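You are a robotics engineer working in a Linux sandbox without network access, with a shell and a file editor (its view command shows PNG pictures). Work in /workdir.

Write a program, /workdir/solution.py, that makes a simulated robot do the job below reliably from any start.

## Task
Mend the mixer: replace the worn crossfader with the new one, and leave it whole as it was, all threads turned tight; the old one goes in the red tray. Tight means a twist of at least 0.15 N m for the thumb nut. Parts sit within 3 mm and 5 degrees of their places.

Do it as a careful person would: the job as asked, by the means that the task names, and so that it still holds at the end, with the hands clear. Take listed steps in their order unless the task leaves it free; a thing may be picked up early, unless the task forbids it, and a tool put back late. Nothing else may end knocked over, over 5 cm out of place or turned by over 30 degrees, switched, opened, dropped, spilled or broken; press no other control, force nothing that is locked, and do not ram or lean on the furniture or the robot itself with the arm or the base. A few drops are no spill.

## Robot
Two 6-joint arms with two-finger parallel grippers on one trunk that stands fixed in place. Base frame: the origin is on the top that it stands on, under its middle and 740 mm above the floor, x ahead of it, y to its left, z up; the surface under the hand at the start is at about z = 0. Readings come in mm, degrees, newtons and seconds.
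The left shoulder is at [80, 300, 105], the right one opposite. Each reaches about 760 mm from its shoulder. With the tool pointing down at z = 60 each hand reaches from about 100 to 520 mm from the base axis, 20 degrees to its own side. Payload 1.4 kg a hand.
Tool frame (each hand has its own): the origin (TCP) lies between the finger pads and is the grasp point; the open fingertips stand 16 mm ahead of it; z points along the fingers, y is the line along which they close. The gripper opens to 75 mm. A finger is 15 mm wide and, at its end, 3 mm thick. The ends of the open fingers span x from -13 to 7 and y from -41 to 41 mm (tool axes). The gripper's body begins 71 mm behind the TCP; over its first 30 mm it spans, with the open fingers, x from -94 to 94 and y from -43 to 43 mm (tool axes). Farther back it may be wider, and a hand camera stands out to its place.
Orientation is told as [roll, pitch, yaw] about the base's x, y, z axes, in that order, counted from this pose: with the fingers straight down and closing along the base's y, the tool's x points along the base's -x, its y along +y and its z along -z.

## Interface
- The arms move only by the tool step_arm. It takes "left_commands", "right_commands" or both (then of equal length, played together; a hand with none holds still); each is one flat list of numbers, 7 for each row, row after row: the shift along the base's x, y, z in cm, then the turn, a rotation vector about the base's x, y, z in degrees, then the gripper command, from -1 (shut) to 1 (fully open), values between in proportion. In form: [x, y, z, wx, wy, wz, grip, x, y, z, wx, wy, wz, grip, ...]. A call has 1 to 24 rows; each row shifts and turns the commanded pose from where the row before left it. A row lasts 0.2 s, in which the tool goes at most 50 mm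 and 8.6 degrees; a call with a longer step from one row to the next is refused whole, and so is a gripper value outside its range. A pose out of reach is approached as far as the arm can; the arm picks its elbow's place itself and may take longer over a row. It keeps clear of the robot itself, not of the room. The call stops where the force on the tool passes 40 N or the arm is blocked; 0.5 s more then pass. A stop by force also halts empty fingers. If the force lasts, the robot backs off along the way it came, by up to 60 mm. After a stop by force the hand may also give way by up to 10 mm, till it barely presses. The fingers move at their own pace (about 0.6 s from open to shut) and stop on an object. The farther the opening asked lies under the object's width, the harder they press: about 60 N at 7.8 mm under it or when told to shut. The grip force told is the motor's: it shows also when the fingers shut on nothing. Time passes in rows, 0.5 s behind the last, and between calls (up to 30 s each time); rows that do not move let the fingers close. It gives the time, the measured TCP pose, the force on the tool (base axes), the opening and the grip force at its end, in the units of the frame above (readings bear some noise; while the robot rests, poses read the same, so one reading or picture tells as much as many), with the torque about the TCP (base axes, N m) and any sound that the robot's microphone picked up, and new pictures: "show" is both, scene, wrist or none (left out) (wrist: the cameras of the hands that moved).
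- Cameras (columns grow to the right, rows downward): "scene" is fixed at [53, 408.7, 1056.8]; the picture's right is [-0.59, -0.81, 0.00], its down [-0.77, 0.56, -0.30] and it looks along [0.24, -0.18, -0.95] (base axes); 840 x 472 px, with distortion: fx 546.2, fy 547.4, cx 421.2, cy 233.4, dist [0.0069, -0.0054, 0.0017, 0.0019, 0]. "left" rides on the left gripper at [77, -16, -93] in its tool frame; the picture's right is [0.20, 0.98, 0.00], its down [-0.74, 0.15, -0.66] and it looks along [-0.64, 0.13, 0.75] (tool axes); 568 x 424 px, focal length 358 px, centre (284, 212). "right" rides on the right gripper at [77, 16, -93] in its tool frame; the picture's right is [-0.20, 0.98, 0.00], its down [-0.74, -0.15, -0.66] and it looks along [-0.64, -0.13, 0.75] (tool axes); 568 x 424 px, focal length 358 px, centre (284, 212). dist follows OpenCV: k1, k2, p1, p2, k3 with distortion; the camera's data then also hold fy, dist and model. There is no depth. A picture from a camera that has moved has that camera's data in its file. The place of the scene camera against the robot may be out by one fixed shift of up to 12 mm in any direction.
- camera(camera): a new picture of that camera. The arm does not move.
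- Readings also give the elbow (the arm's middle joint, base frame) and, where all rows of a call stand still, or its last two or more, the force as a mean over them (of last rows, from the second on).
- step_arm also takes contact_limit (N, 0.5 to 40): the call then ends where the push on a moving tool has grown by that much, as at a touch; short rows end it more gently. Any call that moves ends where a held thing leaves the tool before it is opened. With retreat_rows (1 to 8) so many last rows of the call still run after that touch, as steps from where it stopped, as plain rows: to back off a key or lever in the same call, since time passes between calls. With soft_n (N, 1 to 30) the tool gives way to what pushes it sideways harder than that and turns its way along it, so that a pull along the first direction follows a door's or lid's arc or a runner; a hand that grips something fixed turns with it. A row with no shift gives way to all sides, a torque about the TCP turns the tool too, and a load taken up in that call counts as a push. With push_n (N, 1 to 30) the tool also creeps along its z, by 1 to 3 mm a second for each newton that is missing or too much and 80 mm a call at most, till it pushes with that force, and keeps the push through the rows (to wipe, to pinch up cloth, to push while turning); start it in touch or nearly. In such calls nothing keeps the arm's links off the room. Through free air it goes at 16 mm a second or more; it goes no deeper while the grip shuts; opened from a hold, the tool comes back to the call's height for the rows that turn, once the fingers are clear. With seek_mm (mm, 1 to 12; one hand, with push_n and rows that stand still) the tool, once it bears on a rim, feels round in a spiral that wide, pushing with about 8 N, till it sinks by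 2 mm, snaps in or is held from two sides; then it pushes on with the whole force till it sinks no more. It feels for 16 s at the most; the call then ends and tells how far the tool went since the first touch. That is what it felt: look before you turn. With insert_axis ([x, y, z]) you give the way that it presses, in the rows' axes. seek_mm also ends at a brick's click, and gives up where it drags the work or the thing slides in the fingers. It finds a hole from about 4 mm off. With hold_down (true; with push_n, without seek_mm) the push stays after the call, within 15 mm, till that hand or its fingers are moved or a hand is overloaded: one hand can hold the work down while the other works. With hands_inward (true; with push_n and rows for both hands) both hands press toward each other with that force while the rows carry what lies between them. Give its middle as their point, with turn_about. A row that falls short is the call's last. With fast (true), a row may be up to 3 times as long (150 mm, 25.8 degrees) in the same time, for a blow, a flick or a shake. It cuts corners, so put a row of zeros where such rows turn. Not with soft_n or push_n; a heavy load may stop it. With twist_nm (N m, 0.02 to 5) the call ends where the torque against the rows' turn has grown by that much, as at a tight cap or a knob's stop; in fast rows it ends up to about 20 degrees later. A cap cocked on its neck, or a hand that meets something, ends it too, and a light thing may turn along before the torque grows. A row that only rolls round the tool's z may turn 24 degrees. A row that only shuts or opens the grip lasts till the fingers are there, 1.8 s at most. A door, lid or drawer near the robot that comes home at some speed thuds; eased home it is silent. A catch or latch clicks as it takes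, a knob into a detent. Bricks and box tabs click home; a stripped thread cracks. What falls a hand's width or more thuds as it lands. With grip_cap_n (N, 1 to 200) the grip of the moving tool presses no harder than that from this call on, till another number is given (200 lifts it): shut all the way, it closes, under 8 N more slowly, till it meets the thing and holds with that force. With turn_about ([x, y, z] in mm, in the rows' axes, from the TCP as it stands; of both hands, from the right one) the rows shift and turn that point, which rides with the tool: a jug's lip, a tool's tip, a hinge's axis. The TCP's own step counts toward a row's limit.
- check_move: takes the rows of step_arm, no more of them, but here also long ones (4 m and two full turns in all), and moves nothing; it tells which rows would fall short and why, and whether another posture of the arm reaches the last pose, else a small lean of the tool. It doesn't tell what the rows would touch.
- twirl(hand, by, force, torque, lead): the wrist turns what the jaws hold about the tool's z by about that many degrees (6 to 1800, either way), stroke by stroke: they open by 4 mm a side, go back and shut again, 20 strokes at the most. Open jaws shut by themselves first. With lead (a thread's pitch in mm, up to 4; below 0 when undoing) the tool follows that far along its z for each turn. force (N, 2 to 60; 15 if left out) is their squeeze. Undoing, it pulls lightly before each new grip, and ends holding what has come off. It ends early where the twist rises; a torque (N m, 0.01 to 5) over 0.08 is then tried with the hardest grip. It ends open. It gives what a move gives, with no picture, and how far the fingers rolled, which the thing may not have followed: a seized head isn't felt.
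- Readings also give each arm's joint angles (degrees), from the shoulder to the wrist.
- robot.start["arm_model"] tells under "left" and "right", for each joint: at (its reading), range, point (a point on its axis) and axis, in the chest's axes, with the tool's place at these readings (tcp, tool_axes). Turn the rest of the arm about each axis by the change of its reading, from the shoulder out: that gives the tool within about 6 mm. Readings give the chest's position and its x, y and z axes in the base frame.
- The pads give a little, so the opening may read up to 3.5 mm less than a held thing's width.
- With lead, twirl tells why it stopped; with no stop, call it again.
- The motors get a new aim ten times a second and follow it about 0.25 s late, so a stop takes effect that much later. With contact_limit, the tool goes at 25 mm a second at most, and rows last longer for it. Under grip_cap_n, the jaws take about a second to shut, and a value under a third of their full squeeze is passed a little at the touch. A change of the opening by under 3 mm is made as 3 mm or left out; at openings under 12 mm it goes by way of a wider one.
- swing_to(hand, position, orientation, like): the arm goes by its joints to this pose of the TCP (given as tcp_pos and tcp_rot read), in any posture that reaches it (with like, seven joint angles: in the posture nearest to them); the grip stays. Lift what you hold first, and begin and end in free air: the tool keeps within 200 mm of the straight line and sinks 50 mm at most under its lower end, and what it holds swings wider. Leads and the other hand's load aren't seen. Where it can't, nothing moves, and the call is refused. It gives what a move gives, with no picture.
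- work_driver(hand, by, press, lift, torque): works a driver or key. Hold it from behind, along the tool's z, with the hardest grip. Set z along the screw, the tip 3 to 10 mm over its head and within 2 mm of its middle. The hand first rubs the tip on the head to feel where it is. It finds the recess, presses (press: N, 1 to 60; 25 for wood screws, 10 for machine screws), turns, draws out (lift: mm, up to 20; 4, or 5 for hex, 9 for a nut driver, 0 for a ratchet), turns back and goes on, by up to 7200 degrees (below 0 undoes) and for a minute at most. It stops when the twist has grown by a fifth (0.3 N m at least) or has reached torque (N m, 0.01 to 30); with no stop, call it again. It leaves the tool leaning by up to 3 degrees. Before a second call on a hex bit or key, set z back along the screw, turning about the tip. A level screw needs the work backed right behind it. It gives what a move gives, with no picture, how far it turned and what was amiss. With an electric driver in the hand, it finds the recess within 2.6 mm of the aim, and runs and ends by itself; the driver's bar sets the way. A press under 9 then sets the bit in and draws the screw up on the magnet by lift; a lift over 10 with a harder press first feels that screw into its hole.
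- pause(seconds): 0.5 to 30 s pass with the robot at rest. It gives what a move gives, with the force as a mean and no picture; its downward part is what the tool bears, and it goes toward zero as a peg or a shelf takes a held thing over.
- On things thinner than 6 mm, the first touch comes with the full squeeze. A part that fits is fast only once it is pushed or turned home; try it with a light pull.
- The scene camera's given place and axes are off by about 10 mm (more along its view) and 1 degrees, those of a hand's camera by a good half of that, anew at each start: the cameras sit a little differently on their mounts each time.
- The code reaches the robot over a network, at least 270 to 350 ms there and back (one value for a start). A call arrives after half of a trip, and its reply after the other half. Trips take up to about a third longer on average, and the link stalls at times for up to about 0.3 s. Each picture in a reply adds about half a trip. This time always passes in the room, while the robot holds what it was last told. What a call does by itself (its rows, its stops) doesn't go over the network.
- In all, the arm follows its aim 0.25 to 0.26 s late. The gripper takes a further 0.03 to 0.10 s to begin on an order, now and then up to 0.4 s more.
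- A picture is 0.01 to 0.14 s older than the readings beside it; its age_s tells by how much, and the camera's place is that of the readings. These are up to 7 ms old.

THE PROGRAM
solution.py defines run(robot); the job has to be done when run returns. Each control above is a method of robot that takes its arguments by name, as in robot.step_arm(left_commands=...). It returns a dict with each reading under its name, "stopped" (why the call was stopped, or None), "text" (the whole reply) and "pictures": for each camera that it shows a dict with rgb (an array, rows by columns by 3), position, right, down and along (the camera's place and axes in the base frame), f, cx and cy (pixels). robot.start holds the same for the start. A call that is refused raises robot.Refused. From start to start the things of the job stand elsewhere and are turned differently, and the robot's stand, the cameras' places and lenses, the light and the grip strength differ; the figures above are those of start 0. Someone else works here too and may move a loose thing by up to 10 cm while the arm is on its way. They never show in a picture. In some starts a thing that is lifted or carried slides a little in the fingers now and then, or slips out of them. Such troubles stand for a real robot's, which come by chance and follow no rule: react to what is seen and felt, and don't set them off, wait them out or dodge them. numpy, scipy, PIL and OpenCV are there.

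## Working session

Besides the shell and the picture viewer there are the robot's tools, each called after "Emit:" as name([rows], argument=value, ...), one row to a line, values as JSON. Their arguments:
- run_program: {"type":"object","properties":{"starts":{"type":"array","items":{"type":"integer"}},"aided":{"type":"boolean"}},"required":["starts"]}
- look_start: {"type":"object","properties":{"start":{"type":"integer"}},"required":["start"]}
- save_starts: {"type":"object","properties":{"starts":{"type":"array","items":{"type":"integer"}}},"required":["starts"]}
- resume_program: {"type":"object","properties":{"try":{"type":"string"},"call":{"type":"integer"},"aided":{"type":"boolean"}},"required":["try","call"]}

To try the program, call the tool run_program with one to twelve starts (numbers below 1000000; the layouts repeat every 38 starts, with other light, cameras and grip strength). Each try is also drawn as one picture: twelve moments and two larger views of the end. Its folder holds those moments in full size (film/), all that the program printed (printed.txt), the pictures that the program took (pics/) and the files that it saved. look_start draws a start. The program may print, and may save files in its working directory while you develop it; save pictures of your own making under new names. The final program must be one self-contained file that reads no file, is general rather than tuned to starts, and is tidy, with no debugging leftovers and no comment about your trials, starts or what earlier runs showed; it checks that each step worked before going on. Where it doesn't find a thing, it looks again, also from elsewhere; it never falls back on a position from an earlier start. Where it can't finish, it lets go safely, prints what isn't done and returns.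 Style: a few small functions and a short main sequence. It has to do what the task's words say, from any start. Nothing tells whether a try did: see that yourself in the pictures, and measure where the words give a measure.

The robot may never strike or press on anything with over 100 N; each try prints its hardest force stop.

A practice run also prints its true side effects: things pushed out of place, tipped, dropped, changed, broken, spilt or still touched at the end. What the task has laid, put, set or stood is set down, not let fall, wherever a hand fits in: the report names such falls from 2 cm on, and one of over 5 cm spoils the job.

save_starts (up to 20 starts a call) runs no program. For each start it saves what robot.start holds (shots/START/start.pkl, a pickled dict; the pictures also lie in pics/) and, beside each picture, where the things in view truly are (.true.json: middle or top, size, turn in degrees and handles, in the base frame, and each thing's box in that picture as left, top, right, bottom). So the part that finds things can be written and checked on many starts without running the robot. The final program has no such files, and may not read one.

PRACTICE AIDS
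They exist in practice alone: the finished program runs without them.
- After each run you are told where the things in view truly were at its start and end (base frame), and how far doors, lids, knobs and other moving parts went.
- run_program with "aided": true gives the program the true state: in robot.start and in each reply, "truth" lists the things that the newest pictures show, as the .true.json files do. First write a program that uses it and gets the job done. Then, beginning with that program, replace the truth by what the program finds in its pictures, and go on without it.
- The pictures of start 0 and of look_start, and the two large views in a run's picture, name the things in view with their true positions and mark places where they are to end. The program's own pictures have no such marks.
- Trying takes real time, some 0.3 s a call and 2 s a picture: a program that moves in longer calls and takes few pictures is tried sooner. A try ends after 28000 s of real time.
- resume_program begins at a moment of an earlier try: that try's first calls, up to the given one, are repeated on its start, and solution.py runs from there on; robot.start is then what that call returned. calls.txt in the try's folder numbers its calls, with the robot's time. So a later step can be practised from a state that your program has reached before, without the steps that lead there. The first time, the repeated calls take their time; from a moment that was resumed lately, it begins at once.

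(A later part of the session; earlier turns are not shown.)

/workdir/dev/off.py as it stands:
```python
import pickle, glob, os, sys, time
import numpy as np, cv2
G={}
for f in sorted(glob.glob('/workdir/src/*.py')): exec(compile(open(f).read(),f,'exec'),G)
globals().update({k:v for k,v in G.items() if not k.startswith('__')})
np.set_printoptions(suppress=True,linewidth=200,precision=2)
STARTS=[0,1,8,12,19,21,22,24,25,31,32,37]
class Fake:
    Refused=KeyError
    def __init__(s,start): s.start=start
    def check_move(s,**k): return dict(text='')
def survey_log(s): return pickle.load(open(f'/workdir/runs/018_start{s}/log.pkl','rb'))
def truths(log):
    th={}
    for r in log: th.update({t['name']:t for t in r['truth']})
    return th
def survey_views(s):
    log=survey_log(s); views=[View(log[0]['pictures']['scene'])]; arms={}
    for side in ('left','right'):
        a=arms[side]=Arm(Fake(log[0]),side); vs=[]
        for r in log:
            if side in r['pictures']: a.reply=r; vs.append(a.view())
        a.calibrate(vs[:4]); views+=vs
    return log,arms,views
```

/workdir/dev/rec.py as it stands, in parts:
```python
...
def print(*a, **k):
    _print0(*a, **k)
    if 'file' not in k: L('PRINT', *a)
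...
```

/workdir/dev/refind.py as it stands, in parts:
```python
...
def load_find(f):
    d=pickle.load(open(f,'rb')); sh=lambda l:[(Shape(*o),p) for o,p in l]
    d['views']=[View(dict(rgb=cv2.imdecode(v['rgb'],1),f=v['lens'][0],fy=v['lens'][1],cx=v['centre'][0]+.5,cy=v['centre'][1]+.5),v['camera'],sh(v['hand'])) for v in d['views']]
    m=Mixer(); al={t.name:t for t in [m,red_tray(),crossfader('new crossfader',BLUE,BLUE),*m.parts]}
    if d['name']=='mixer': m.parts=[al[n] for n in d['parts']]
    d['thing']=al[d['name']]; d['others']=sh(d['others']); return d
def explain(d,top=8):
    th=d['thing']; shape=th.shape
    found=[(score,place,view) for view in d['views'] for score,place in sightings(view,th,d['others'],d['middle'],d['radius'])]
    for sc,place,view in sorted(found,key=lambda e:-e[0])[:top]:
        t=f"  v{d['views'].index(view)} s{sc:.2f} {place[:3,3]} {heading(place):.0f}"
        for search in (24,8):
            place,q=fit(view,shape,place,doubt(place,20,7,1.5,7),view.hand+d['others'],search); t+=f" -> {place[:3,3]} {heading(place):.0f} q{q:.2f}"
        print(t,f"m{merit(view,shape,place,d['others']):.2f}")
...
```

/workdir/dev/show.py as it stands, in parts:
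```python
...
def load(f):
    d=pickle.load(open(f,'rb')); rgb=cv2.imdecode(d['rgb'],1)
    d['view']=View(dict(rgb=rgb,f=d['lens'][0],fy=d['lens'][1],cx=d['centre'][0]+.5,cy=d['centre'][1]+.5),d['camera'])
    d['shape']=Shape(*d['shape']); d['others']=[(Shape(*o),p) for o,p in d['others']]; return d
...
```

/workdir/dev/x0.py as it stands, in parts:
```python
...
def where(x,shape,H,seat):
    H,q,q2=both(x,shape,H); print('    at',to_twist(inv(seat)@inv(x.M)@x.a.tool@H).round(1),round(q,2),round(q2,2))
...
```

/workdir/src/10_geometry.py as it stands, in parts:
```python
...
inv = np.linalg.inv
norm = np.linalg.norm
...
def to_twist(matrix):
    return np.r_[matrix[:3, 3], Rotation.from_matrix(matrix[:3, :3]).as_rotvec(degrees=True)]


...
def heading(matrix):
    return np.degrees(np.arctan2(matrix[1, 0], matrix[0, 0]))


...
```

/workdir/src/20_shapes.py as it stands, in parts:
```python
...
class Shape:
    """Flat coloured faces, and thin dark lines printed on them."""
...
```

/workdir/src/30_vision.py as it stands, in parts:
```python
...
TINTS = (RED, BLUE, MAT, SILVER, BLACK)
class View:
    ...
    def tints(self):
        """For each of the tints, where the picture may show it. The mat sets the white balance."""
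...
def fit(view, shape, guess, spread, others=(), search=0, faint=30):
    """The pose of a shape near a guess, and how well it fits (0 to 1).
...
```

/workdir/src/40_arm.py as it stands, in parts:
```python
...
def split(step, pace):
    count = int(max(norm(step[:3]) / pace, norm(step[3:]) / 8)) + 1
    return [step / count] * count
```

```bash
cd /workdir && grep -E "find (new cross|face pl).* None" runs/02[5-8]*/log.txt | cut -c1-70; cat > tmp/q4.py <<'EOF'
import sys; sys.path.insert(0,'/workdir/dev')
from refind import *
ims=[]
for a in sys.argv[1:]:
    t,c=a.split(':'); f=glob.glob(f'/workdir/runs/{t}/finds/{int(c):04d}_*')[0]
    d=load_find(f); print(a,d['name'],'old',d['old'][:3,3],round(heading(d['old']))); explain(d,4)
    v=d['views'][-1]; tint=np.where(v.tints.any(0)[...,None],np.array(TINTS)[v.tints.argmax(0)],(255,0,255))
    ims.append(cv2.resize(np.vstack([255*(v.rgb/255)**.7,tint]).astype(np.uint8),None,fx=.55,fy=.55,interpolation=cv2.INTER_AREA))
cv2.imwrite('/workdir/tmp/o.png',np.hstack(ims)[...,::-1])
EOF
python3 tmp/q4.py 028_start31:81 028_start31:90 028_start1:340 028_start1:390 028_start24:369
```

```text
runs/027_start12/log.txt:[45|148] find new crossfader 1 None
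runs/028_start0/log.txt:[43|149] find new crossfader 1 None
runs/028_start1/log.txt:[334|1006] find new crossfader 1 None
runs/028_start1/log.txt:[340|1019] find new crossfader 1 None
runs/028_start1/log.txt:[390|1128] find face plate 1 None
runs/028_start12/log.txt:[45|150] find new crossfader 1 None
runs/028_start24/log.txt:[39|152] find new crossfader 1 None
runs/028_start31/log.txt:[81|170] find new crossfader 1 None
028_start31:81 new crossfader old [310.45 269.7   11.12] 15
028_start31:90 new crossfader old [311.83 274.1   11.53] 14
  v0 s1.26 [300.33 284.95   0.  ] 12 -> [301.11 285.    -5.82] 14 q0.59 -> [301.11 285.08  -5.63] 14 q0.52 m0.84
  v0 s1.13 [302.23 275.03  10.  ] 12 -> [303.59 274.8    6.02] 14 q0.55 -> [303.51 274.78   5.73] 14 q0.58 m0.91
  v0 s1.13 [297.66 296.55  10.  ] -168 -> [296.97 296.68   2.76] -166 q0.66 -> [298.03 297.27   5.3 ] -166 q0.66 m0.85
028_start1:340 new crossfader old [229.27 347.43   1.7 ] -123
028_start1:390 face plate old [440.   620.87   9.99] 45
  v0 s0.34 [463.77 599.77   0.  ] 84 -> [456.63 589.83  -3.49] 83 q0.08 -> [456.76 593.31  -6.12] 82 q0.08 m0.74
  v0 s0.34 [463.77 599.77   0.  ] -96 -> [468.39 606.54  -1.84] -96 q0.09 -> [468.66 608.14  -3.62] -97 q0.09 m0.85
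  v0 s0.29 [500.87 638.22   0.  ] 6 -> [503.07 631.41  -1.79] 7 q0.12 -> [500.49 635.68  -0.65] 7 q0.12 m0.83
  v0 s0.29 [500.87 638.22   0.  ] -174 -> [493.11 637.21  -2.58] -173 q0.12 -> [492.09 643.71  -6.4 ] -173 q0.12 m0.86
028_start24:369 face plate old [ 356.65 -523.21   -4.17] -45
  v0 s0.52 [ 345.63 -538.25    0.  ] 132 -> [ 347.78 -529.94    5.13] 135 q0.35 -> [ 347.74 -529.95    5.35] 135 q0.35 m0.83
  v0 s0.52 [ 345.63 -538.25    0.  ] -48 -> [ 352.19 -525.04  -10.52] -46 q0.35 -> [ 352.17 -524.84  -11.27] -45 q0.42 m0.90
  v0 s0.51 [ 307.18 -536.6     0.  ] 36 -> [ 313.59 -536.16    5.81] 35 q0.11 -> [ 312.11 -538.72    3.93] 38 q0.12 m0.90
  v0 s0.51 [ 307.18 -536.6     0.  ] -144 -> [ 308.88 -538.77   -4.76] -145 q0.10 -> [ 309.36 -538.9    -5.31] -145 q0.09 m0.89
```

View /workdir/tmp/o.png

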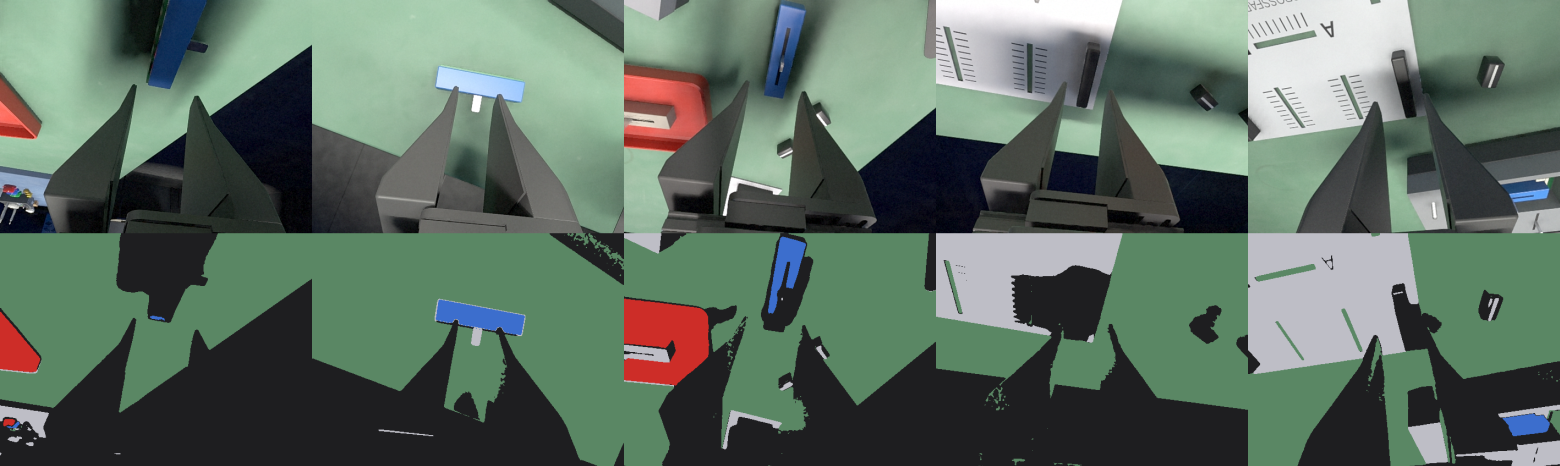

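```bash
cd /workdir && cat > tmp/q5.py <<'EOF'
import sys; sys.path.insert(0,'/workdir/dev')
from show import *
from multiprocessing import Pool
idx=pickle.load(open('/workdir/tmp/idx.pkl','rb'))
def one(e):
    t,c,kind,name,step=e
    d=load(f"/workdir/runs/{t}/fits/{c:04d}_{'inspect' if kind=='inspect' else 'track'}.pkl")
    p,q=fit(d['view'],Shape(d['shape'].faces),d['guess'],d['spread'],d['others'],max(d['search'],30*(kind=='inspect')),100 if kind=='inspect' else 30)
    return e,d['q'],q,to_twist(inv(d['place'])@p)
sel=[e for e in idx if (e[2]=='mixer at' or e[3]=='face plate') and not (e[0]=='028_start12' and e[1]>480) and not (e[0]=='028_start24' and e[1]>400) and not (e[0]=='028_start37' and e[1]>416) and e[0][:3]=='028']
print(len(sel))
cv2.setNumThreads(1)
with Pool(2) as P: R=P.map(one,sel)
import collections
D=collections.defaultdict(list)
for e,q0,q,tw in R:
    D[e[2],e[3]].append(np.r_[q0,q,tw])
    if norm(tw[:3])>1.6: print(e,'q %.2f -> %.2f'%(q0,q),tw.round(1))
for k,v in D.items():
    v=np.array(v); print(k,len(v),'q',np.percentile(v[:,1],[0,10,50]),'med',np.median(v[:,2:],0),'mad',np.median(abs(v[:,2:]),0))
EOF
time python3 tmp/q5.py
```

```text
406
('028_start0', 222, 'mixer at', 'nut', 5) q 0.55 -> 0.54 [-0.8 -0.4 -1.9  0.1  0.2  0.2]
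('028_start0', 223, 'mixer at', 'nut', 5) q 0.55 -> 0.53 [-0.8 -0.2 -1.8  0.1  0.2  0.2]
('028_start0', 254, 'mixer at', 'nut', 5) q 0.55 -> 0.53 [-0.8 -0.4 -1.8  0.3  0.3  0.1]
('028_start0', 255, 'mixer at', 'nut', 5) q 0.56 -> 0.54 [-0.7 -0.4 -1.6  0.2  0.3  0.1]
('028_start0', 534, 'mixer at', 'nut', 11) q 0.56 -> 0.52 [ 0.3  1.3 -0.9  0.3 -0.3  0.2]
('028_start0', 535, 'mixer at', 'nut', 11) q 0.54 -> 0.51 [ 0.2  1.3 -0.9  0.4 -0.3  0.2]
('028_start0', 553, 'mixer at', 'nut', 11) q 0.56 -> 0.52 [-0.7 -0.3 -1.7  0.1  0.2  0.2]
('028_start0', 555, 'mixer at', 'nut', 11) q 0.54 -> 0.50 [ 0.2  1.4 -0.9  0.4 -0.4  0.2]
('028_start0', 556, 'mixer at', 'nut', 11) q 0.53 -> 0.52 [ 0.3  1.4 -1.   0.4 -0.3  0.2]
('028_start0', 574, 'mixer at', 'nut', 11) q 0.55 -> 0.51 [-0.6 -0.2 -1.8  0.   0.2  0.2]
('028_start0', 575, 'mixer at', 'nut', 11) q 0.55 -> 0.52 [-0.8 -0.3 -2.   0.1  0.3  0.2]
('028_start0', 578, 'mixer at', 'nut', 11) q 0.55 -> 0.53 [ 0.2  1.4 -0.8  0.3 -0.5  0.1]
('028_start1', 227, 'mixer at', 'nut', 5) q 0.30 -> 0.77 [ 2.4  0.9 -6.  -0.3 -1.2 -0.1]
('028_start12', 242, 'mixer at', 'nut', 5) q 0.42 -> 0.33 [ -0.1 -32.8  18.3  -0.7   0.8  -0.5]
('028_start12', 250, 'mixer at', 'nut', 5) q 0.56 -> 0.71 [ -0.8  -5.6 -11.3   5.4  -0.   -0.1]
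('028_start12', 251, 'mixer at', 'nut', 5) q 0.57 -> 0.61 [-0.4 -3.3 -6.   2.  -0.3  0.4]
('028_start12', 252, 'mixer at', 'nut', 5) q 0.52 -> 0.54 [-0.3 -1.8 -3.5  0.5 -0.5  0.4]
('028_start12', 253, 'mixer at', 'nut', 5) q 0.53 -> 0.51 [-0.4 -2.5 -3.3  0.7 -0.5  0.1]
('028_start12', 255, 'mixer at', 'nut', 5) q 0.37 -> 0.39 [-0.  -0.9  3.2 -0.9 -0.1  0.3]
('028_start12', 256, 'mixer at', 'nut', 5) q 0.37 -> 0.38 [-0.1 -1.2  3.9 -0.7 -0.6  0.3]
('028_start12', 257, 'mixer at', 'nut', 5) q 0.37 -> 0.39 [-0.3 -0.9  2.9 -1.1 -0.  -0.1]
('028_start24', 275, 'mixer at', 'face plate', 6) q 0.46 -> 0.73 [ 0.3 -1.9 -0.1  0.5 -0.1  0.7]
('028_start24', 302, 'loose', 'face plate', 6) q 0.59 -> 0.85 [ 0.1  2.1 -4.9  2.9  0.5  0.1]
('028_start24', 370, 'loose', 'face plate', 9) q 0.42 -> 0.46 [-0.  -3.2  0.1  2.1  0.   0.1]
('028_start24', 372, 'loose', 'face plate', 9) q 0.54 -> 0.48 [-0.   2.6 -1.3  2.2 -0.   0.1]
('028_start24', 373, 'loose', 'face plate', 9) q 0.57 -> 0.77 [ 0.1  6.  -0.1 -0.  -0.1 -0.1]
('028_start24', 379, 'inspect', 'face plate', 9) q 0.62 -> 0.84 [-5.9  0.   0.1 -0.  -0.1 -0.1]
('028_start24', 380, 'inspect', 'face plate', 9) q 0.63 -> 0.85 [-5.9 -0.   0.1 -0.  -0.1 -0.1]
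('028_start24', 381, 'inspect', 'face plate', 9) q 0.62 -> 0.85 [-5.8  0.  -0.  -0.1 -0.1 -0.1]
('028_start24', 382, 'inspect', 'face plate', 9) q 0.66 -> 0.86 [-5.9  0.   0.  -0.  -0.2 -0.1]
('028_start24', 383, 'inspect', 'face plate', 9) q 0.63 -> 0.85 [-5.6  0.1 -0.1 -0.1 -0.2 -0.2]
('028_start24', 384, 'inspect', 'face plate', 9) q 0.62 -> 0.85 [-5.8  0.1 -0.  -0.  -0.1 -0.1]
('028_start24', 385, 'inspect', 'face plate', 9) q 0.62 -> 0.85 [-5.6  0.1 -0.1 -0.1 -0.2 -0.1]
('028_start24', 391, 'inspect', 'face plate', 9) q 0.64 -> 0.88 [-5.9  0.  -0.  -0.1 -0.1 -0. ]
('028_start24', 392, 'inspect', 'face plate', 9) q 0.61 -> 0.60 [-6.4  0.4 -2.1 -0.8 -1.1 -1.5]
('028_start24', 393, 'inspect', 'face plate', 9) q 0.59 -> 0.86 [-1.5  0.1  1.1  0.3  0.6 -0.1]
('028_start24', 398, 'inspect', 'face plate', 9) q 0.61 -> 0.57 [-5.1  0.1 -1.6 -1.  -2.2 -1.5]
('028_start24', 399, 'inspect', 'face plate', 9) q 0.90 -> 0.55 [ 5.2 -0.2  1.6  0.  -3.6  0.1]
('028_start24', 400, 'inspect', 'face plate', 9) q 0.54 -> 0.57 [ 4.8 -0.4  1.9 -1.9 -3.5 -3. ]
('mixer at', 'cap') 55 q [0.54 0.62 0.7 ] med [ 0.    0.   -0.01  0.   -0.    0.  ] mad [0.   0.02 0.01 0.01 0.01 0.01]
('mixer at', 'red cap') 34 q [0.52 0.54 0.65] med [ 0.01  0.02 -0.03 -0.01 -0.02 -0.01] mad [0.02 0.05 0.03 0.03 0.02 0.02]
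('mixer at', 'nut') 139 q [0.21 0.5  0.63] med [-0.04 -0.01 -0.11  0.03  0.    0.  ] mad [0.1  0.07 0.21 0.08 0.08 0.03]
('mixer at', 'face plate') 56 q [0.11 0.58 0.71] med [ 0.  0.  0.  0. -0. -0.] mad [0. 0. 0. 0. 0. 0.]
('inspect', 'face plate') 46 q [0.55 0.72 0.84] med [-0.04 -0.01  0.13 -0.03 -0.13  0.01] mad [0.08 0.03 0.17 0.06 0.13 0.03]
('loose', 'face plate') 23 q [0.45 0.52 0.79] med [-0.01  0.01 -0.1   0.02 -0.01  0.02] mad [0.02 0.07 0.1  0.08 0.04 0.05]
('mixer at', 'worn crossfader') 20 q [0.53 0.54 0.59] med [ 0.  0.  0. -0.  0.  0.] mad [0. 0. 0. 0. 0. 0.]
('mixer at', 'new crossfader') 33 q [0.55 0.57 0.61] med [ 0.  0.  0. -0. -0.  0.] mad [0. 0. 0. 0. 0. 0.]
real	0m25.412s
user	0m47.646s
sys	0m1.697s
```

```bash
cd /workdir && wc -l src/* && cat src/10_geometry.py src/20_shapes.py src/30_vision.py
```

```text
   72 src/10_geometry.py
  131 src/20_shapes.py
  226 src/30_vision.py
  147 src/40_arm.py
  155 src/50_things.py
   65 src/55_bench.py
  314 src/60_hand.py
  201 src/70_job.py
   88 src/80_main.py
 1399 total
"""Replace the crossfader of a scratch mixer with one arm, guided by its hand camera.

Lengths are in mm and angles in degrees. Poses are 4 x 4 matrices in the frame of the arm's
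readings. These are only good locally, so every part is measured again right where it is handled.
"""
from collections import Counter, namedtuple
from functools import cached_property, reduce

import cv2
import numpy as np
from scipy.linalg import expm, logm
from scipy.spatial.transform import Rotation

inv = np.linalg.inv
norm = np.linalg.norm


class Trouble(Exception):
    """A step did not work out."""


# ---------------------------------------------------------------- poses

def pose(x=0.0, y=0.0, z=0.0, roll=0.0, pitch=0.0, yaw=0.0):
    matrix = np.eye(4)
    matrix[:3, :3] = Rotation.from_euler("xyz", [roll, pitch, yaw], degrees=True).as_matrix()
    matrix[:3, 3] = x, y, z
    return matrix


def to_pose(twist):
    """The pose for a shift and a rotation vector."""
    matrix = np.eye(4)
    matrix[:3, :3] = cv2.Rodrigues(np.radians(twist[3:]))[0]
    matrix[:3, 3] = twist[:3]
    return matrix


def to_twist(matrix):
    return np.r_[matrix[:3, 3], Rotation.from_matrix(matrix[:3, :3]).as_rotvec(degrees=True)]


def step_between(a, b):
    """Shift and turn, in the base's axes, that lead from one pose to another."""
    return np.r_[b[:3, 3] - a[:3, 3], to_twist(b @ inv(a))[3:]]


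def stepped(a, step):
    b = to_pose(np.r_[0, 0, 0, step[3:]]) @ a
    b[:3, 3] = a[:3, 3] + step[:3]
    return b


def steps_along(path):
    return [step_between(a, b) for a, b in zip(path, path[1:])]


def apply(matrix, points):
    """Points moved by a pose, or by each of a stack of poses."""
    shift = matrix[..., None, :3, 3] if matrix.ndim > 2 else matrix[:3, 3]
    return np.asarray(points, float) @ np.swapaxes(matrix[..., :3, :3], -1, -2) + shift


def heading(matrix):
    return np.degrees(np.arctan2(matrix[1, 0], matrix[0, 0]))


def angle_between(a, b):
    return np.degrees(np.arccos(np.clip(a @ b, -1, 1)))


DOWN = pose(pitch=180)


# ---------------------------------------------------------------- what the things look like

MAT, BOARD, RED, BLUE, BEIGE = (90, 135, 100), (30, 100, 55), (205, 45, 40), (60, 110, 205), (195, 185, 170)
BLACK, FINGER, PANEL, CASE, SLOT = (30, 30, 32), (40, 40, 40), (48, 48, 55), (50, 55, 60), (65, 63, 60)
DECK, SILVER, WHITE = (140, 140, 150), (190, 190, 198), (225, 225, 225)


class Shape:
    """Flat coloured faces, and thin dark lines printed on them."""

    def __init__(self, faces=(), lines=()):
        self.faces, self.lines = list(faces), list(lines)

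    def __add__(self, other):
        return Shape(self.faces + other.faces, self.lines + other.lines)

    def at(self, place):
        faces = [(apply(place, corners), place[:3, :3] @ normal, colour) for corners, normal, colour in self.faces]
        return Shape(faces, [apply(place, line) for line in self.lines])

    def shaded(self, place, light=0.6):
        """The shape as it looks in light from above."""
        return Shape([(corners, normal, colour if place[2, :3] @ normal > 0.6 else tuple(light * np.array(colour)))
                      for corners, normal, colour in self.faces], self.lines)

    def outline(self, eye):
        """The edges that part two colours as seen from this point, and which of them are lines."""
        edges = Counter()
        for corners, normal, colour in self.faces:
            if normal @ (eye - corners[0]) > 0:
                keys = list(map(tuple, corners.round(4).tolist()))
                edges.update((min(a, b), max(a, b), colour) for a, b in zip(keys, keys[1:] + keys[:1]))
        ends = list(dict.fromkeys(key[:2] for key, count in edges.items() if count == 1))
        return np.array(ends + self.lines), np.arange(len(ends) + len(self.lines)) >= len(ends)


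def face(corners, colour):
    """A face whose corners run anticlockwise as seen from outside."""
    corners = np.array(corners, float)
    normal = np.cross(corners, np.roll(corners, -1, 0)).sum(0)
    return Shape([(corners, normal / norm(normal), colour)])


def oblong(x, y, z, length, width):
    return np.array([(x + i * length / 2, y + j * width / 2, z) for i, j in ((-1, -1), (1, -1), (1, 1), (-1, 1))])


def circle(x, y, z, diameter, corners=20):
    angles = np.arange(corners) * 2 * np.pi / corners
    return np.c_[np.cos(angles), np.sin(angles), 0 * angles] * diameter / 2 + (x, y, z)


def walls(rings, colour):
    return total(face([low[k - 1], low[k], high[k], high[k - 1]], colour)
                 for low, high in zip(rings, rings[1:]) for k in range(len(low)))


def solid(rings, colour, top=None):
    """A body lofted through rings of corners, from the lowest up."""
    return walls(rings, colour) + face(rings[0][::-1], colour) + face(rings[-1], top or colour)


def block(x, y, low, high, length, width, colour, top=None):
    return solid([oblong(x, y, z, length, width) for z in (low, high)], colour, top)


def peg(x, y, low, high, diameter, colour, top=None, corners=20):
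    return solid([circle(x, y, z, diameter, corners) for z in (low, high)], colour, top)


def total(shapes):
    return sum(shapes, Shape())


def fingers(gap):
    """The fingers and the front of the gripper's body, in the tool's frame."""
    sections = ((-66, -78.4, 3.9, 25.2), (-52.4, -66.5, 3.2, 25.2), (-10.4, -29.7, 1.1, 7.5), (16, -6.5, -0.2, 2.75))
    shape = Shape()
    for side in (1, -1):
        rings = [np.array([(back, inner, z), (6.8, inner, z), (6.8, outer, z), (back, outer, z)])
                 for z, back, inner, outer in sections]
        shape += solid([((ring + (0, gap / 2, 0)) * (1, side, 1))[::side] for ring in rings], FINGER)
    return shape


def case_shape():
    """The bare mixer: x runs across it, y to its rear."""
    rim, well, floor = oblong(0, -75, 58, 220, 150), oblong(0, -107, 58, 124, 72), oblong(0, -107, 33.3, 124, 72)
    shape = walls([oblong(0, -75, 5, 220, 150), rim], CASE) + walls([rim, well], DECK) + walls([well, floor], CASE)
    shape += face(floor, BOARD) + block(0, 75, 5, 59.7, 220.4, 150, CASE, PANEL)
    for side in (-1, 1):
        shape += face(oblong(side * 36, -38, 58.05, 3, 52), SLOT) + block(side * 44.25, -107, 34.5, 47, 3, 27.6, WHITE)
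        shape += total(block(side * 38.05, y, 34.5, 47, 9.4, 3, WHITE) for y in (-119.3, -94.7))
        for k, colour in enumerate([SILVER] * 3 + [RED]):
            knob = [circle(side * 52.1, 35.5 + 31 * k, z, diameter, 12) for z, diameter in ((61, 15), (75.4, 10.8))]
            shape += solid(knob, PANEL, colour)
        for k, colour in enumerate([(30, 90, 40)] * 5 + [(110, 90, 20)] * 2 + [(110, 25, 25)] * 2):
            shape += face(oblong(side * 6.5, 30 + 10 * k, 59.8, 6.6, 5.9), colour)
    return shape


def plate_shape():
    shape = block(0, 0, 0, 3, 218, 147, SILVER) + face(oblong(0, -32, 3.05, 58, 5), SLOT)
    marks = np.arange(-4, 5) * 6.25
    shape += Shape(lines=[np.array([(x, -38, 3.05), (x, -48.5, 3.05)]) for x in marks])
    for side in (-1, 1):
        shape += block(side * 94.3, 27.6, 3, 19.9, 10.8, 63.7, BLACK)
        shape += face(oblong(side * 36, 36.8, 3.05, 5.1, 56), SLOT) + face(oblong(side * 85, -47, 3.05, 8, 8), SLOT)
        shape += Shape(lines=[np.array([(side * 36 + k * x, 36.85 + y, 3.05) for x in (5.5, 16.5)])
                              for y in marks for k in (-1, 1)])
    return shape


def nut_shape():
    return peg(0, 0, 0.35, 4.7, 14, BLACK, corners=16) + peg(0, 0, 4.7, 15.65, 23, BLACK, corners=24)


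def fader_shape(colour):
    body = block(0, 0, 0, 2, 83.6, 19.6, BOARD) + block(0, 0, 2, 21.7, 83.6, 19.6, colour)
    return body + face(oblong(0, 0, 21.75, 54, 3), SLOT) + block(0, 0, 21.7, 38, 7.8, 2, SILVER)


def tray_shape():
    rim = circle(0, 0, 25, 20, 12) @ pose(yaw=-15)[:3, :3]
    rim[:, :2] += np.sign(rim[:, :2]) * (65, 45)
    return solid([rim * (0.93, 0.9, 0), rim], RED)


PALM = block(-30, 0, -100, -66, 96, 110, FINGER)


# ---------------------------------------------------------------- fitting shapes to pictures

TINTS = (RED, BLUE, MAT, SILVER, BLACK)


class View:
    """A picture with the pose of its camera and the parts of the robot that show in it."""

    def __init__(self, picture, camera=None, hand=()):
        self.rgb, self.hand = picture["rgb"].astype(np.float32), list(hand)
        self.lens = np.array([picture["f"], picture.get("fy", picture["f"])])
        self.centre = np.array([picture["cx"], picture["cy"]]) - 0.5
        self.matrix = np.r_[np.c_[np.diag(self.lens), self.centre], [(0, 0, 1)]]
        if picture.get("dist") is not None:
            self.rgb = cv2.undistort(self.rgb, self.matrix, np.asarray(picture["dist"], float))
        self.size = np.array(self.rgb.shape[1::-1])
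        self.smooth = cv2.GaussianBlur(self.rgb, (0, 0), 0.7)
        self.camera = camera_pose(picture) if camera is None else camera

    def project(self, points):
        """Pixels of points that are given in the camera's frame."""
        return points[..., :2] / np.maximum(points[..., 2:], 1) * self.lens + self.centre

    def pixels(self, points):
        return self.project(apply(inv(self.camera), points))

    def inside(self, pixels, margin=0):
        return ((pixels >= margin) & (pixels <= self.size - 1 - margin)).all(-1)

    def overhead(self, image, corner, cell, count):
        """An image of this view, laid onto a square grid that starts at a pose."""
        plane = (inv(self.camera) @ corner)[:3, [0, 1, 3]] * (cell, cell, 1)
        return cv2.warpPerspective(image, self.matrix @ plane, (count, count), flags=cv2.WARP_INVERSE_MAP)

    @cached_property
    def tints(self):
        """For each of the tints, where the picture may show it. The mat sets the white balance."""
        soft = cv2.GaussianBlur(self.rgb, (0, 0), 1.2) + 4
        r, g, b = np.moveaxis(soft, -1, 0)
        green = (g > 1.15 * r) & (g > 1.08 * b) & (g > 50)
        masks = tints_of(soft * MAT / np.median(soft[green], 0) if green.mean() > 0.03 else soft)
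        masks[TINTS.index(BLUE)] |= (b > 200) & (b > r + 25) & (b > g + 5)
        return masks

    def votes(self, tint, others):
        """1 where the picture has this tint, -1 where it has not, 0 where a known thing is in the way."""
        hidden = cv2.dilate((render(self, self.hand + others)[2] >= 0).astype(np.uint8), np.ones((5, 5)))
        return np.where(self.tints[TINTS.index(tint)], 1, -1).astype(np.float32) * (1 - hidden)


def tints_of(rgb):
    r, g, b = np.moveaxis(rgb, -1, 0)
    red, blue = r > 1.5 * np.maximum(g, b), (b > 1.3 * g) & (b > 1.7 * r) & (b > 70)
    green = (g > 1.25 * r) & (g > 1.13 * b) & (g < 2.4 * r) & (g > 35)
    grey = ~(red | blue | green)
    return np.array([red, blue, green, grey & (g > 95), grey & (g < 120)])


def camera_pose(picture):
    matrix = np.eye(4)
    axes = np.column_stack([picture["right"], picture["down"], picture["along"]])
    matrix[:3, :3] = Rotation.from_matrix(axes).as_matrix()
    matrix[:3, 3] = picture["position"]
    return matrix


def sample(image, pixels):
    grid = pixels.reshape(len(pixels), -1, 2).astype(np.float32)
    values = cv2.remap(image, grid, None, cv2.INTER_LINEAR, borderMode=cv2.BORDER_REPLICATE)
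    return values.reshape(pixels.shape[:-1] + image.shape[2:])


def clip_near(corners, near=15):
    """The part of a polygon that lies in front of the camera."""
    if corners[:, 2].min() >= near:
        return corners
    kept = []
    for a, b in zip(corners, np.roll(corners, -1, 0)):
        if a[2] >= near:
            kept.append(a)
        if (a[2] >= near) != (b[2] >= near):
            kept.append(a + (b - a) * (near - a[2]) / (b[2] - a[2]))
    return np.array(kept)


def render(view, things):
    """Flat colours, inverse depth and the index of the thing seen, for (shape, pose) pairs."""
    width, height = view.size
    colours = np.full((height, width, 3), MAT, np.float32)
    nearness = np.zeros((height, width), np.float32)
    owner = np.full((height, width), -1, np.int8)
    us, vs = ((np.arange(n, dtype=np.float32) - c) / f for n, c, f in zip(view.size, view.centre, view.lens))
    for index, (shape, place) in enumerate(things):
        local = inv(view.camera) @ place
        for corners, normal, colour in shape.faces:
            corners, normal = apply(local, corners), local[:3, :3] @ normal
            distance = normal @ corners[0]
            if distance > -0.1 or corners[:, 2].max() < 16:
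                continue
            outline = view.project(clip_near(corners))
            u0, v0 = np.clip(outline.min(0), 0, view.size).astype(int)
            u1, v1 = np.clip(outline.max(0) + 2, 0, view.size).astype(int)
            if u0 >= u1 or v0 >= v1:
                continue
            mask = np.zeros((v1 - v0, u1 - u0), np.uint8)
            cv2.fillPoly(mask, [((outline - (u0, v0)) * 16).round().astype(np.int32)], 1, shift=4)
            a, b, c = normal / distance
            near = np.minimum(a * us[u0:u1] + b * vs[v0:v1, None] + c, 1 / max(corners[:, 2].min(), 15))
            box = np.s_[v0:v1, u0:u1]
            won = (mask > 0) & (near > nearness[box])
            colours[box][won], nearness[box][won], owner[box][won] = colour, near[won], index
    return colours, nearness, owner


class Edges:
    """Points on those edges of a shape that should show in a view, with the contrast across them."""

    def __init__(self, view, shape, place, others, faint):
        local, shape = inv(view.camera) @ place, shape.shaded(place)
        self.ends, thin = shape.outline(inv(local)[:3, 3])
        spans = norm(np.diff(view.project(apply(local, self.ends)), axis=1)[:, 0], axis=1)
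        counts = np.clip((spans / 5).round(), 1, 70).astype(int)
        which = np.repeat(np.arange(len(counts)), counts)
        share = np.concatenate([(np.arange(n) + 0.5) / n for n in counts])[:, None]
        self.ends, self.thin, self.share = self.ends[which], thin[which], share
        self.points = self.ends[:, 0] * (1 - share) + self.ends[:, 1] * share
        self.contrast = np.zeros_like(self.points)
        seen, pixels, normals = self.projected(view, local)
        colours, nearness, owner = render(view, [(shape, place), *others])
        sides = pixels[:, None] + normals[:, None] * np.array([-2.2, 0, 2.2])[:, None]
        u, v = np.clip(sides.round(), 0, view.size - 1).astype(int).T
        depth = 1 / np.maximum(nearness[v, u], 1e-5)
        self.contrast = np.where(self.thin[:, None], colours[v[1], u[1]], colours[v[2], u[2]] - colours[v[0], u[0]])
        covered = (owner[v, u] > 0) & (depth < seen[:, 2] - 2)
        strong = norm(self.contrast, axis=1) > np.where(self.thin, 150, faint)
        keep = (seen[:, 2] > 20) & view.inside(pixels, 3) & (depth[1] > seen[:, 2] * 0.98 - 1)
        keep &= ~covered.any(0) & (owner[v, u] == 0).any(0) & strong
        for name in ("ends", "thin", "share", "points", "contrast"):
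            setattr(self, name, getattr(self, name)[keep])
        self.contrast /= norm(self.contrast, axis=1, keepdims=True)

    def projected(self, view, local):
        """The points in the camera's frame, their pixels and the edges' normals in the picture."""
        seen = apply(local, self.points)
        pixels = view.project(seen)
        along = view.project(seen + 0.01 * (self.ends[:, 1] - self.ends[:, 0]) @ local[:3, :3].T) - pixels
        along /= norm(along, axis=1, keepdims=True) + 1e-12
        return seen, pixels, along[:, ::-1] * (-1, 1)

    def match(self, view, pixels, normals, reach):
        """How far across each edge the picture shows it, and how clearly (0 to 1)."""
        offsets = np.arange(-reach - 2, reach + 2.1, 0.5)
        across = pixels[:, None] + normals[:, None] * offsets[:, None]
        along = normals[:, None, ::-1] * (1.5, -1.5)
        colour = sum(sample(view.smooth, across + k * along) for k in (-1, 0, 1)) / 3
        profile = np.einsum("nkc,nc->nk", colour, self.contrast)
        rise = profile[:, 6:-2] - profile[:, 2:-6]
        dip = (profile[:, 8:] + profile[:, :-8] - 2 * profile[:, 4:-4]) * 0.7
        response = np.where(self.thin[:, None], dip, rise)
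        offsets = offsets[4:-4]
        middle = response[:, 1:-1]
        peaks = (middle >= response[:, :-2]) & (middle > response[:, 2:]) & (middle > 0)
        best = (peaks * np.abs(middle) * np.exp(-0.5 * (offsets[1:-1] / reach) ** 2)).argmax(1)
        rows = np.arange(len(best))
        left, top, right = (response[rows, best + k] for k in (0, 1, 2))
        found = offsets[best + 1] + np.clip(0.25 * (right - left) / (2 * top - left - right + 1e-6), -0.5, 0.5)
        return found, peaks[rows, best] * top ** 2 / (top ** 2 + 12 ** 2)

    def best_shifts(self, view, local, reach, count):
        """The shifts in the picture at which the edges fit best, with their scores."""
        _, pixels, normals = self.projected(view, local)
        chosen = np.flatnonzero(~self.thin)
        chosen = chosen[::len(chosen) // 250 + 1]
        steps = np.arange(-reach, reach + 1, 2.0)
        shifts = np.stack(np.meshgrid(steps, steps), -1).reshape(-1, 2)
        spots, across = pixels[chosen, None] + shifts, normals[chosen, None] * 2.5
        soft = cv2.GaussianBlur(view.rgb, (0, 0), 1.6)
        rise = np.einsum("nkc,nc->nk", sample(soft, spots + across) - sample(soft, spots - across), self.contrast[chosen])
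        score = (rise / (np.abs(rise) + 25) * view.inside(spots)).mean(0).reshape(len(steps), -1)
        peaks = np.flatnonzero(score >= cv2.dilate(score, np.ones((5, 5))))
        return [(score.flat[k], shifts[k]) for k in peaks[np.argsort(-score.flat[peaks])[:count]]]


def refine(view, edges, place, guess, spread, reaches):
    """Least squares on the edges, held toward a guess; gives the pose and the share that fits."""
    for reach in reaches:
        local = inv(view.camera) @ place
        seen, pixels, normals = edges.projected(view, local)
        offsets, clarity = edges.match(view, pixels, normals, reach)
        clarity = clarity * view.inside(pixels, 2)
        pull = normals * view.lens / seen[:, 2:]
        pull = np.c_[pull, -(pull * seen[:, :2]).sum(1) / seen[:, 2]] @ local[:3, :3]
        jacobian = np.c_[pull, np.radians(np.cross(edges.points, pull))]
        drift, step = to_twist(inv(guess) @ place), np.zeros(6)
        prior = 1 / np.square(spread)
        for scale in (reach / 2, reach / 3, reach / 4, reach / 4):
            weight = 0.5 * clarity / (1 + ((offsets - jacobian @ step) / scale) ** 2) ** 2
            weighted = jacobian.T * weight
            step = np.linalg.solve(weighted @ jacobian + np.diag(prior), weighted @ offsets - prior * drift)
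        place = place @ to_pose(step)
    return place, np.mean(clarity * np.exp(-0.5 * ((offsets - jacobian @ step) / 0.9) ** 2))


def fit(view, shape, guess, spread, others=(), search=0, faint=30):
    """The pose of a shape near a guess, and how well it fits (0 to 1).

    spread tells the guess's doubt along and about the shape's axes; search, in pixels, lets the
    shape be sought that far from where the guess shows it; edges of less contrast than faint are left out.
    """
    edges = Edges(view, shape, guess, others, faint)
    if (~edges.thin).sum() < 8:
        return guess, 0.0
    local = inv(view.camera) @ guess
    middle = apply(local, edges.points).mean(0)
    shifts = [shift for _, shift in edges.best_shifts(view, local, search, 3)] if search else []
    trials = []
    for shift in [np.zeros(2), *shifts]:
        moved = pose(*(view.camera[:3, :3] @ np.r_[shift * middle[2] / view.lens, 0])) @ guess
        trials.append(refine(view, edges, moved, guess, spread, (8, 8, 6, 6, 4, 4, 3) if search else (5, 4, 3)))
    place = max(trials, key=lambda trial: trial[1])[0]
    edges = Edges(view, shape, place, others, faint)
    if len(edges.points) < 8:
        return guess, 0.0
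    return refine(view, edges, place, guess, spread, (4, 3, 2.5, 2.5))
```

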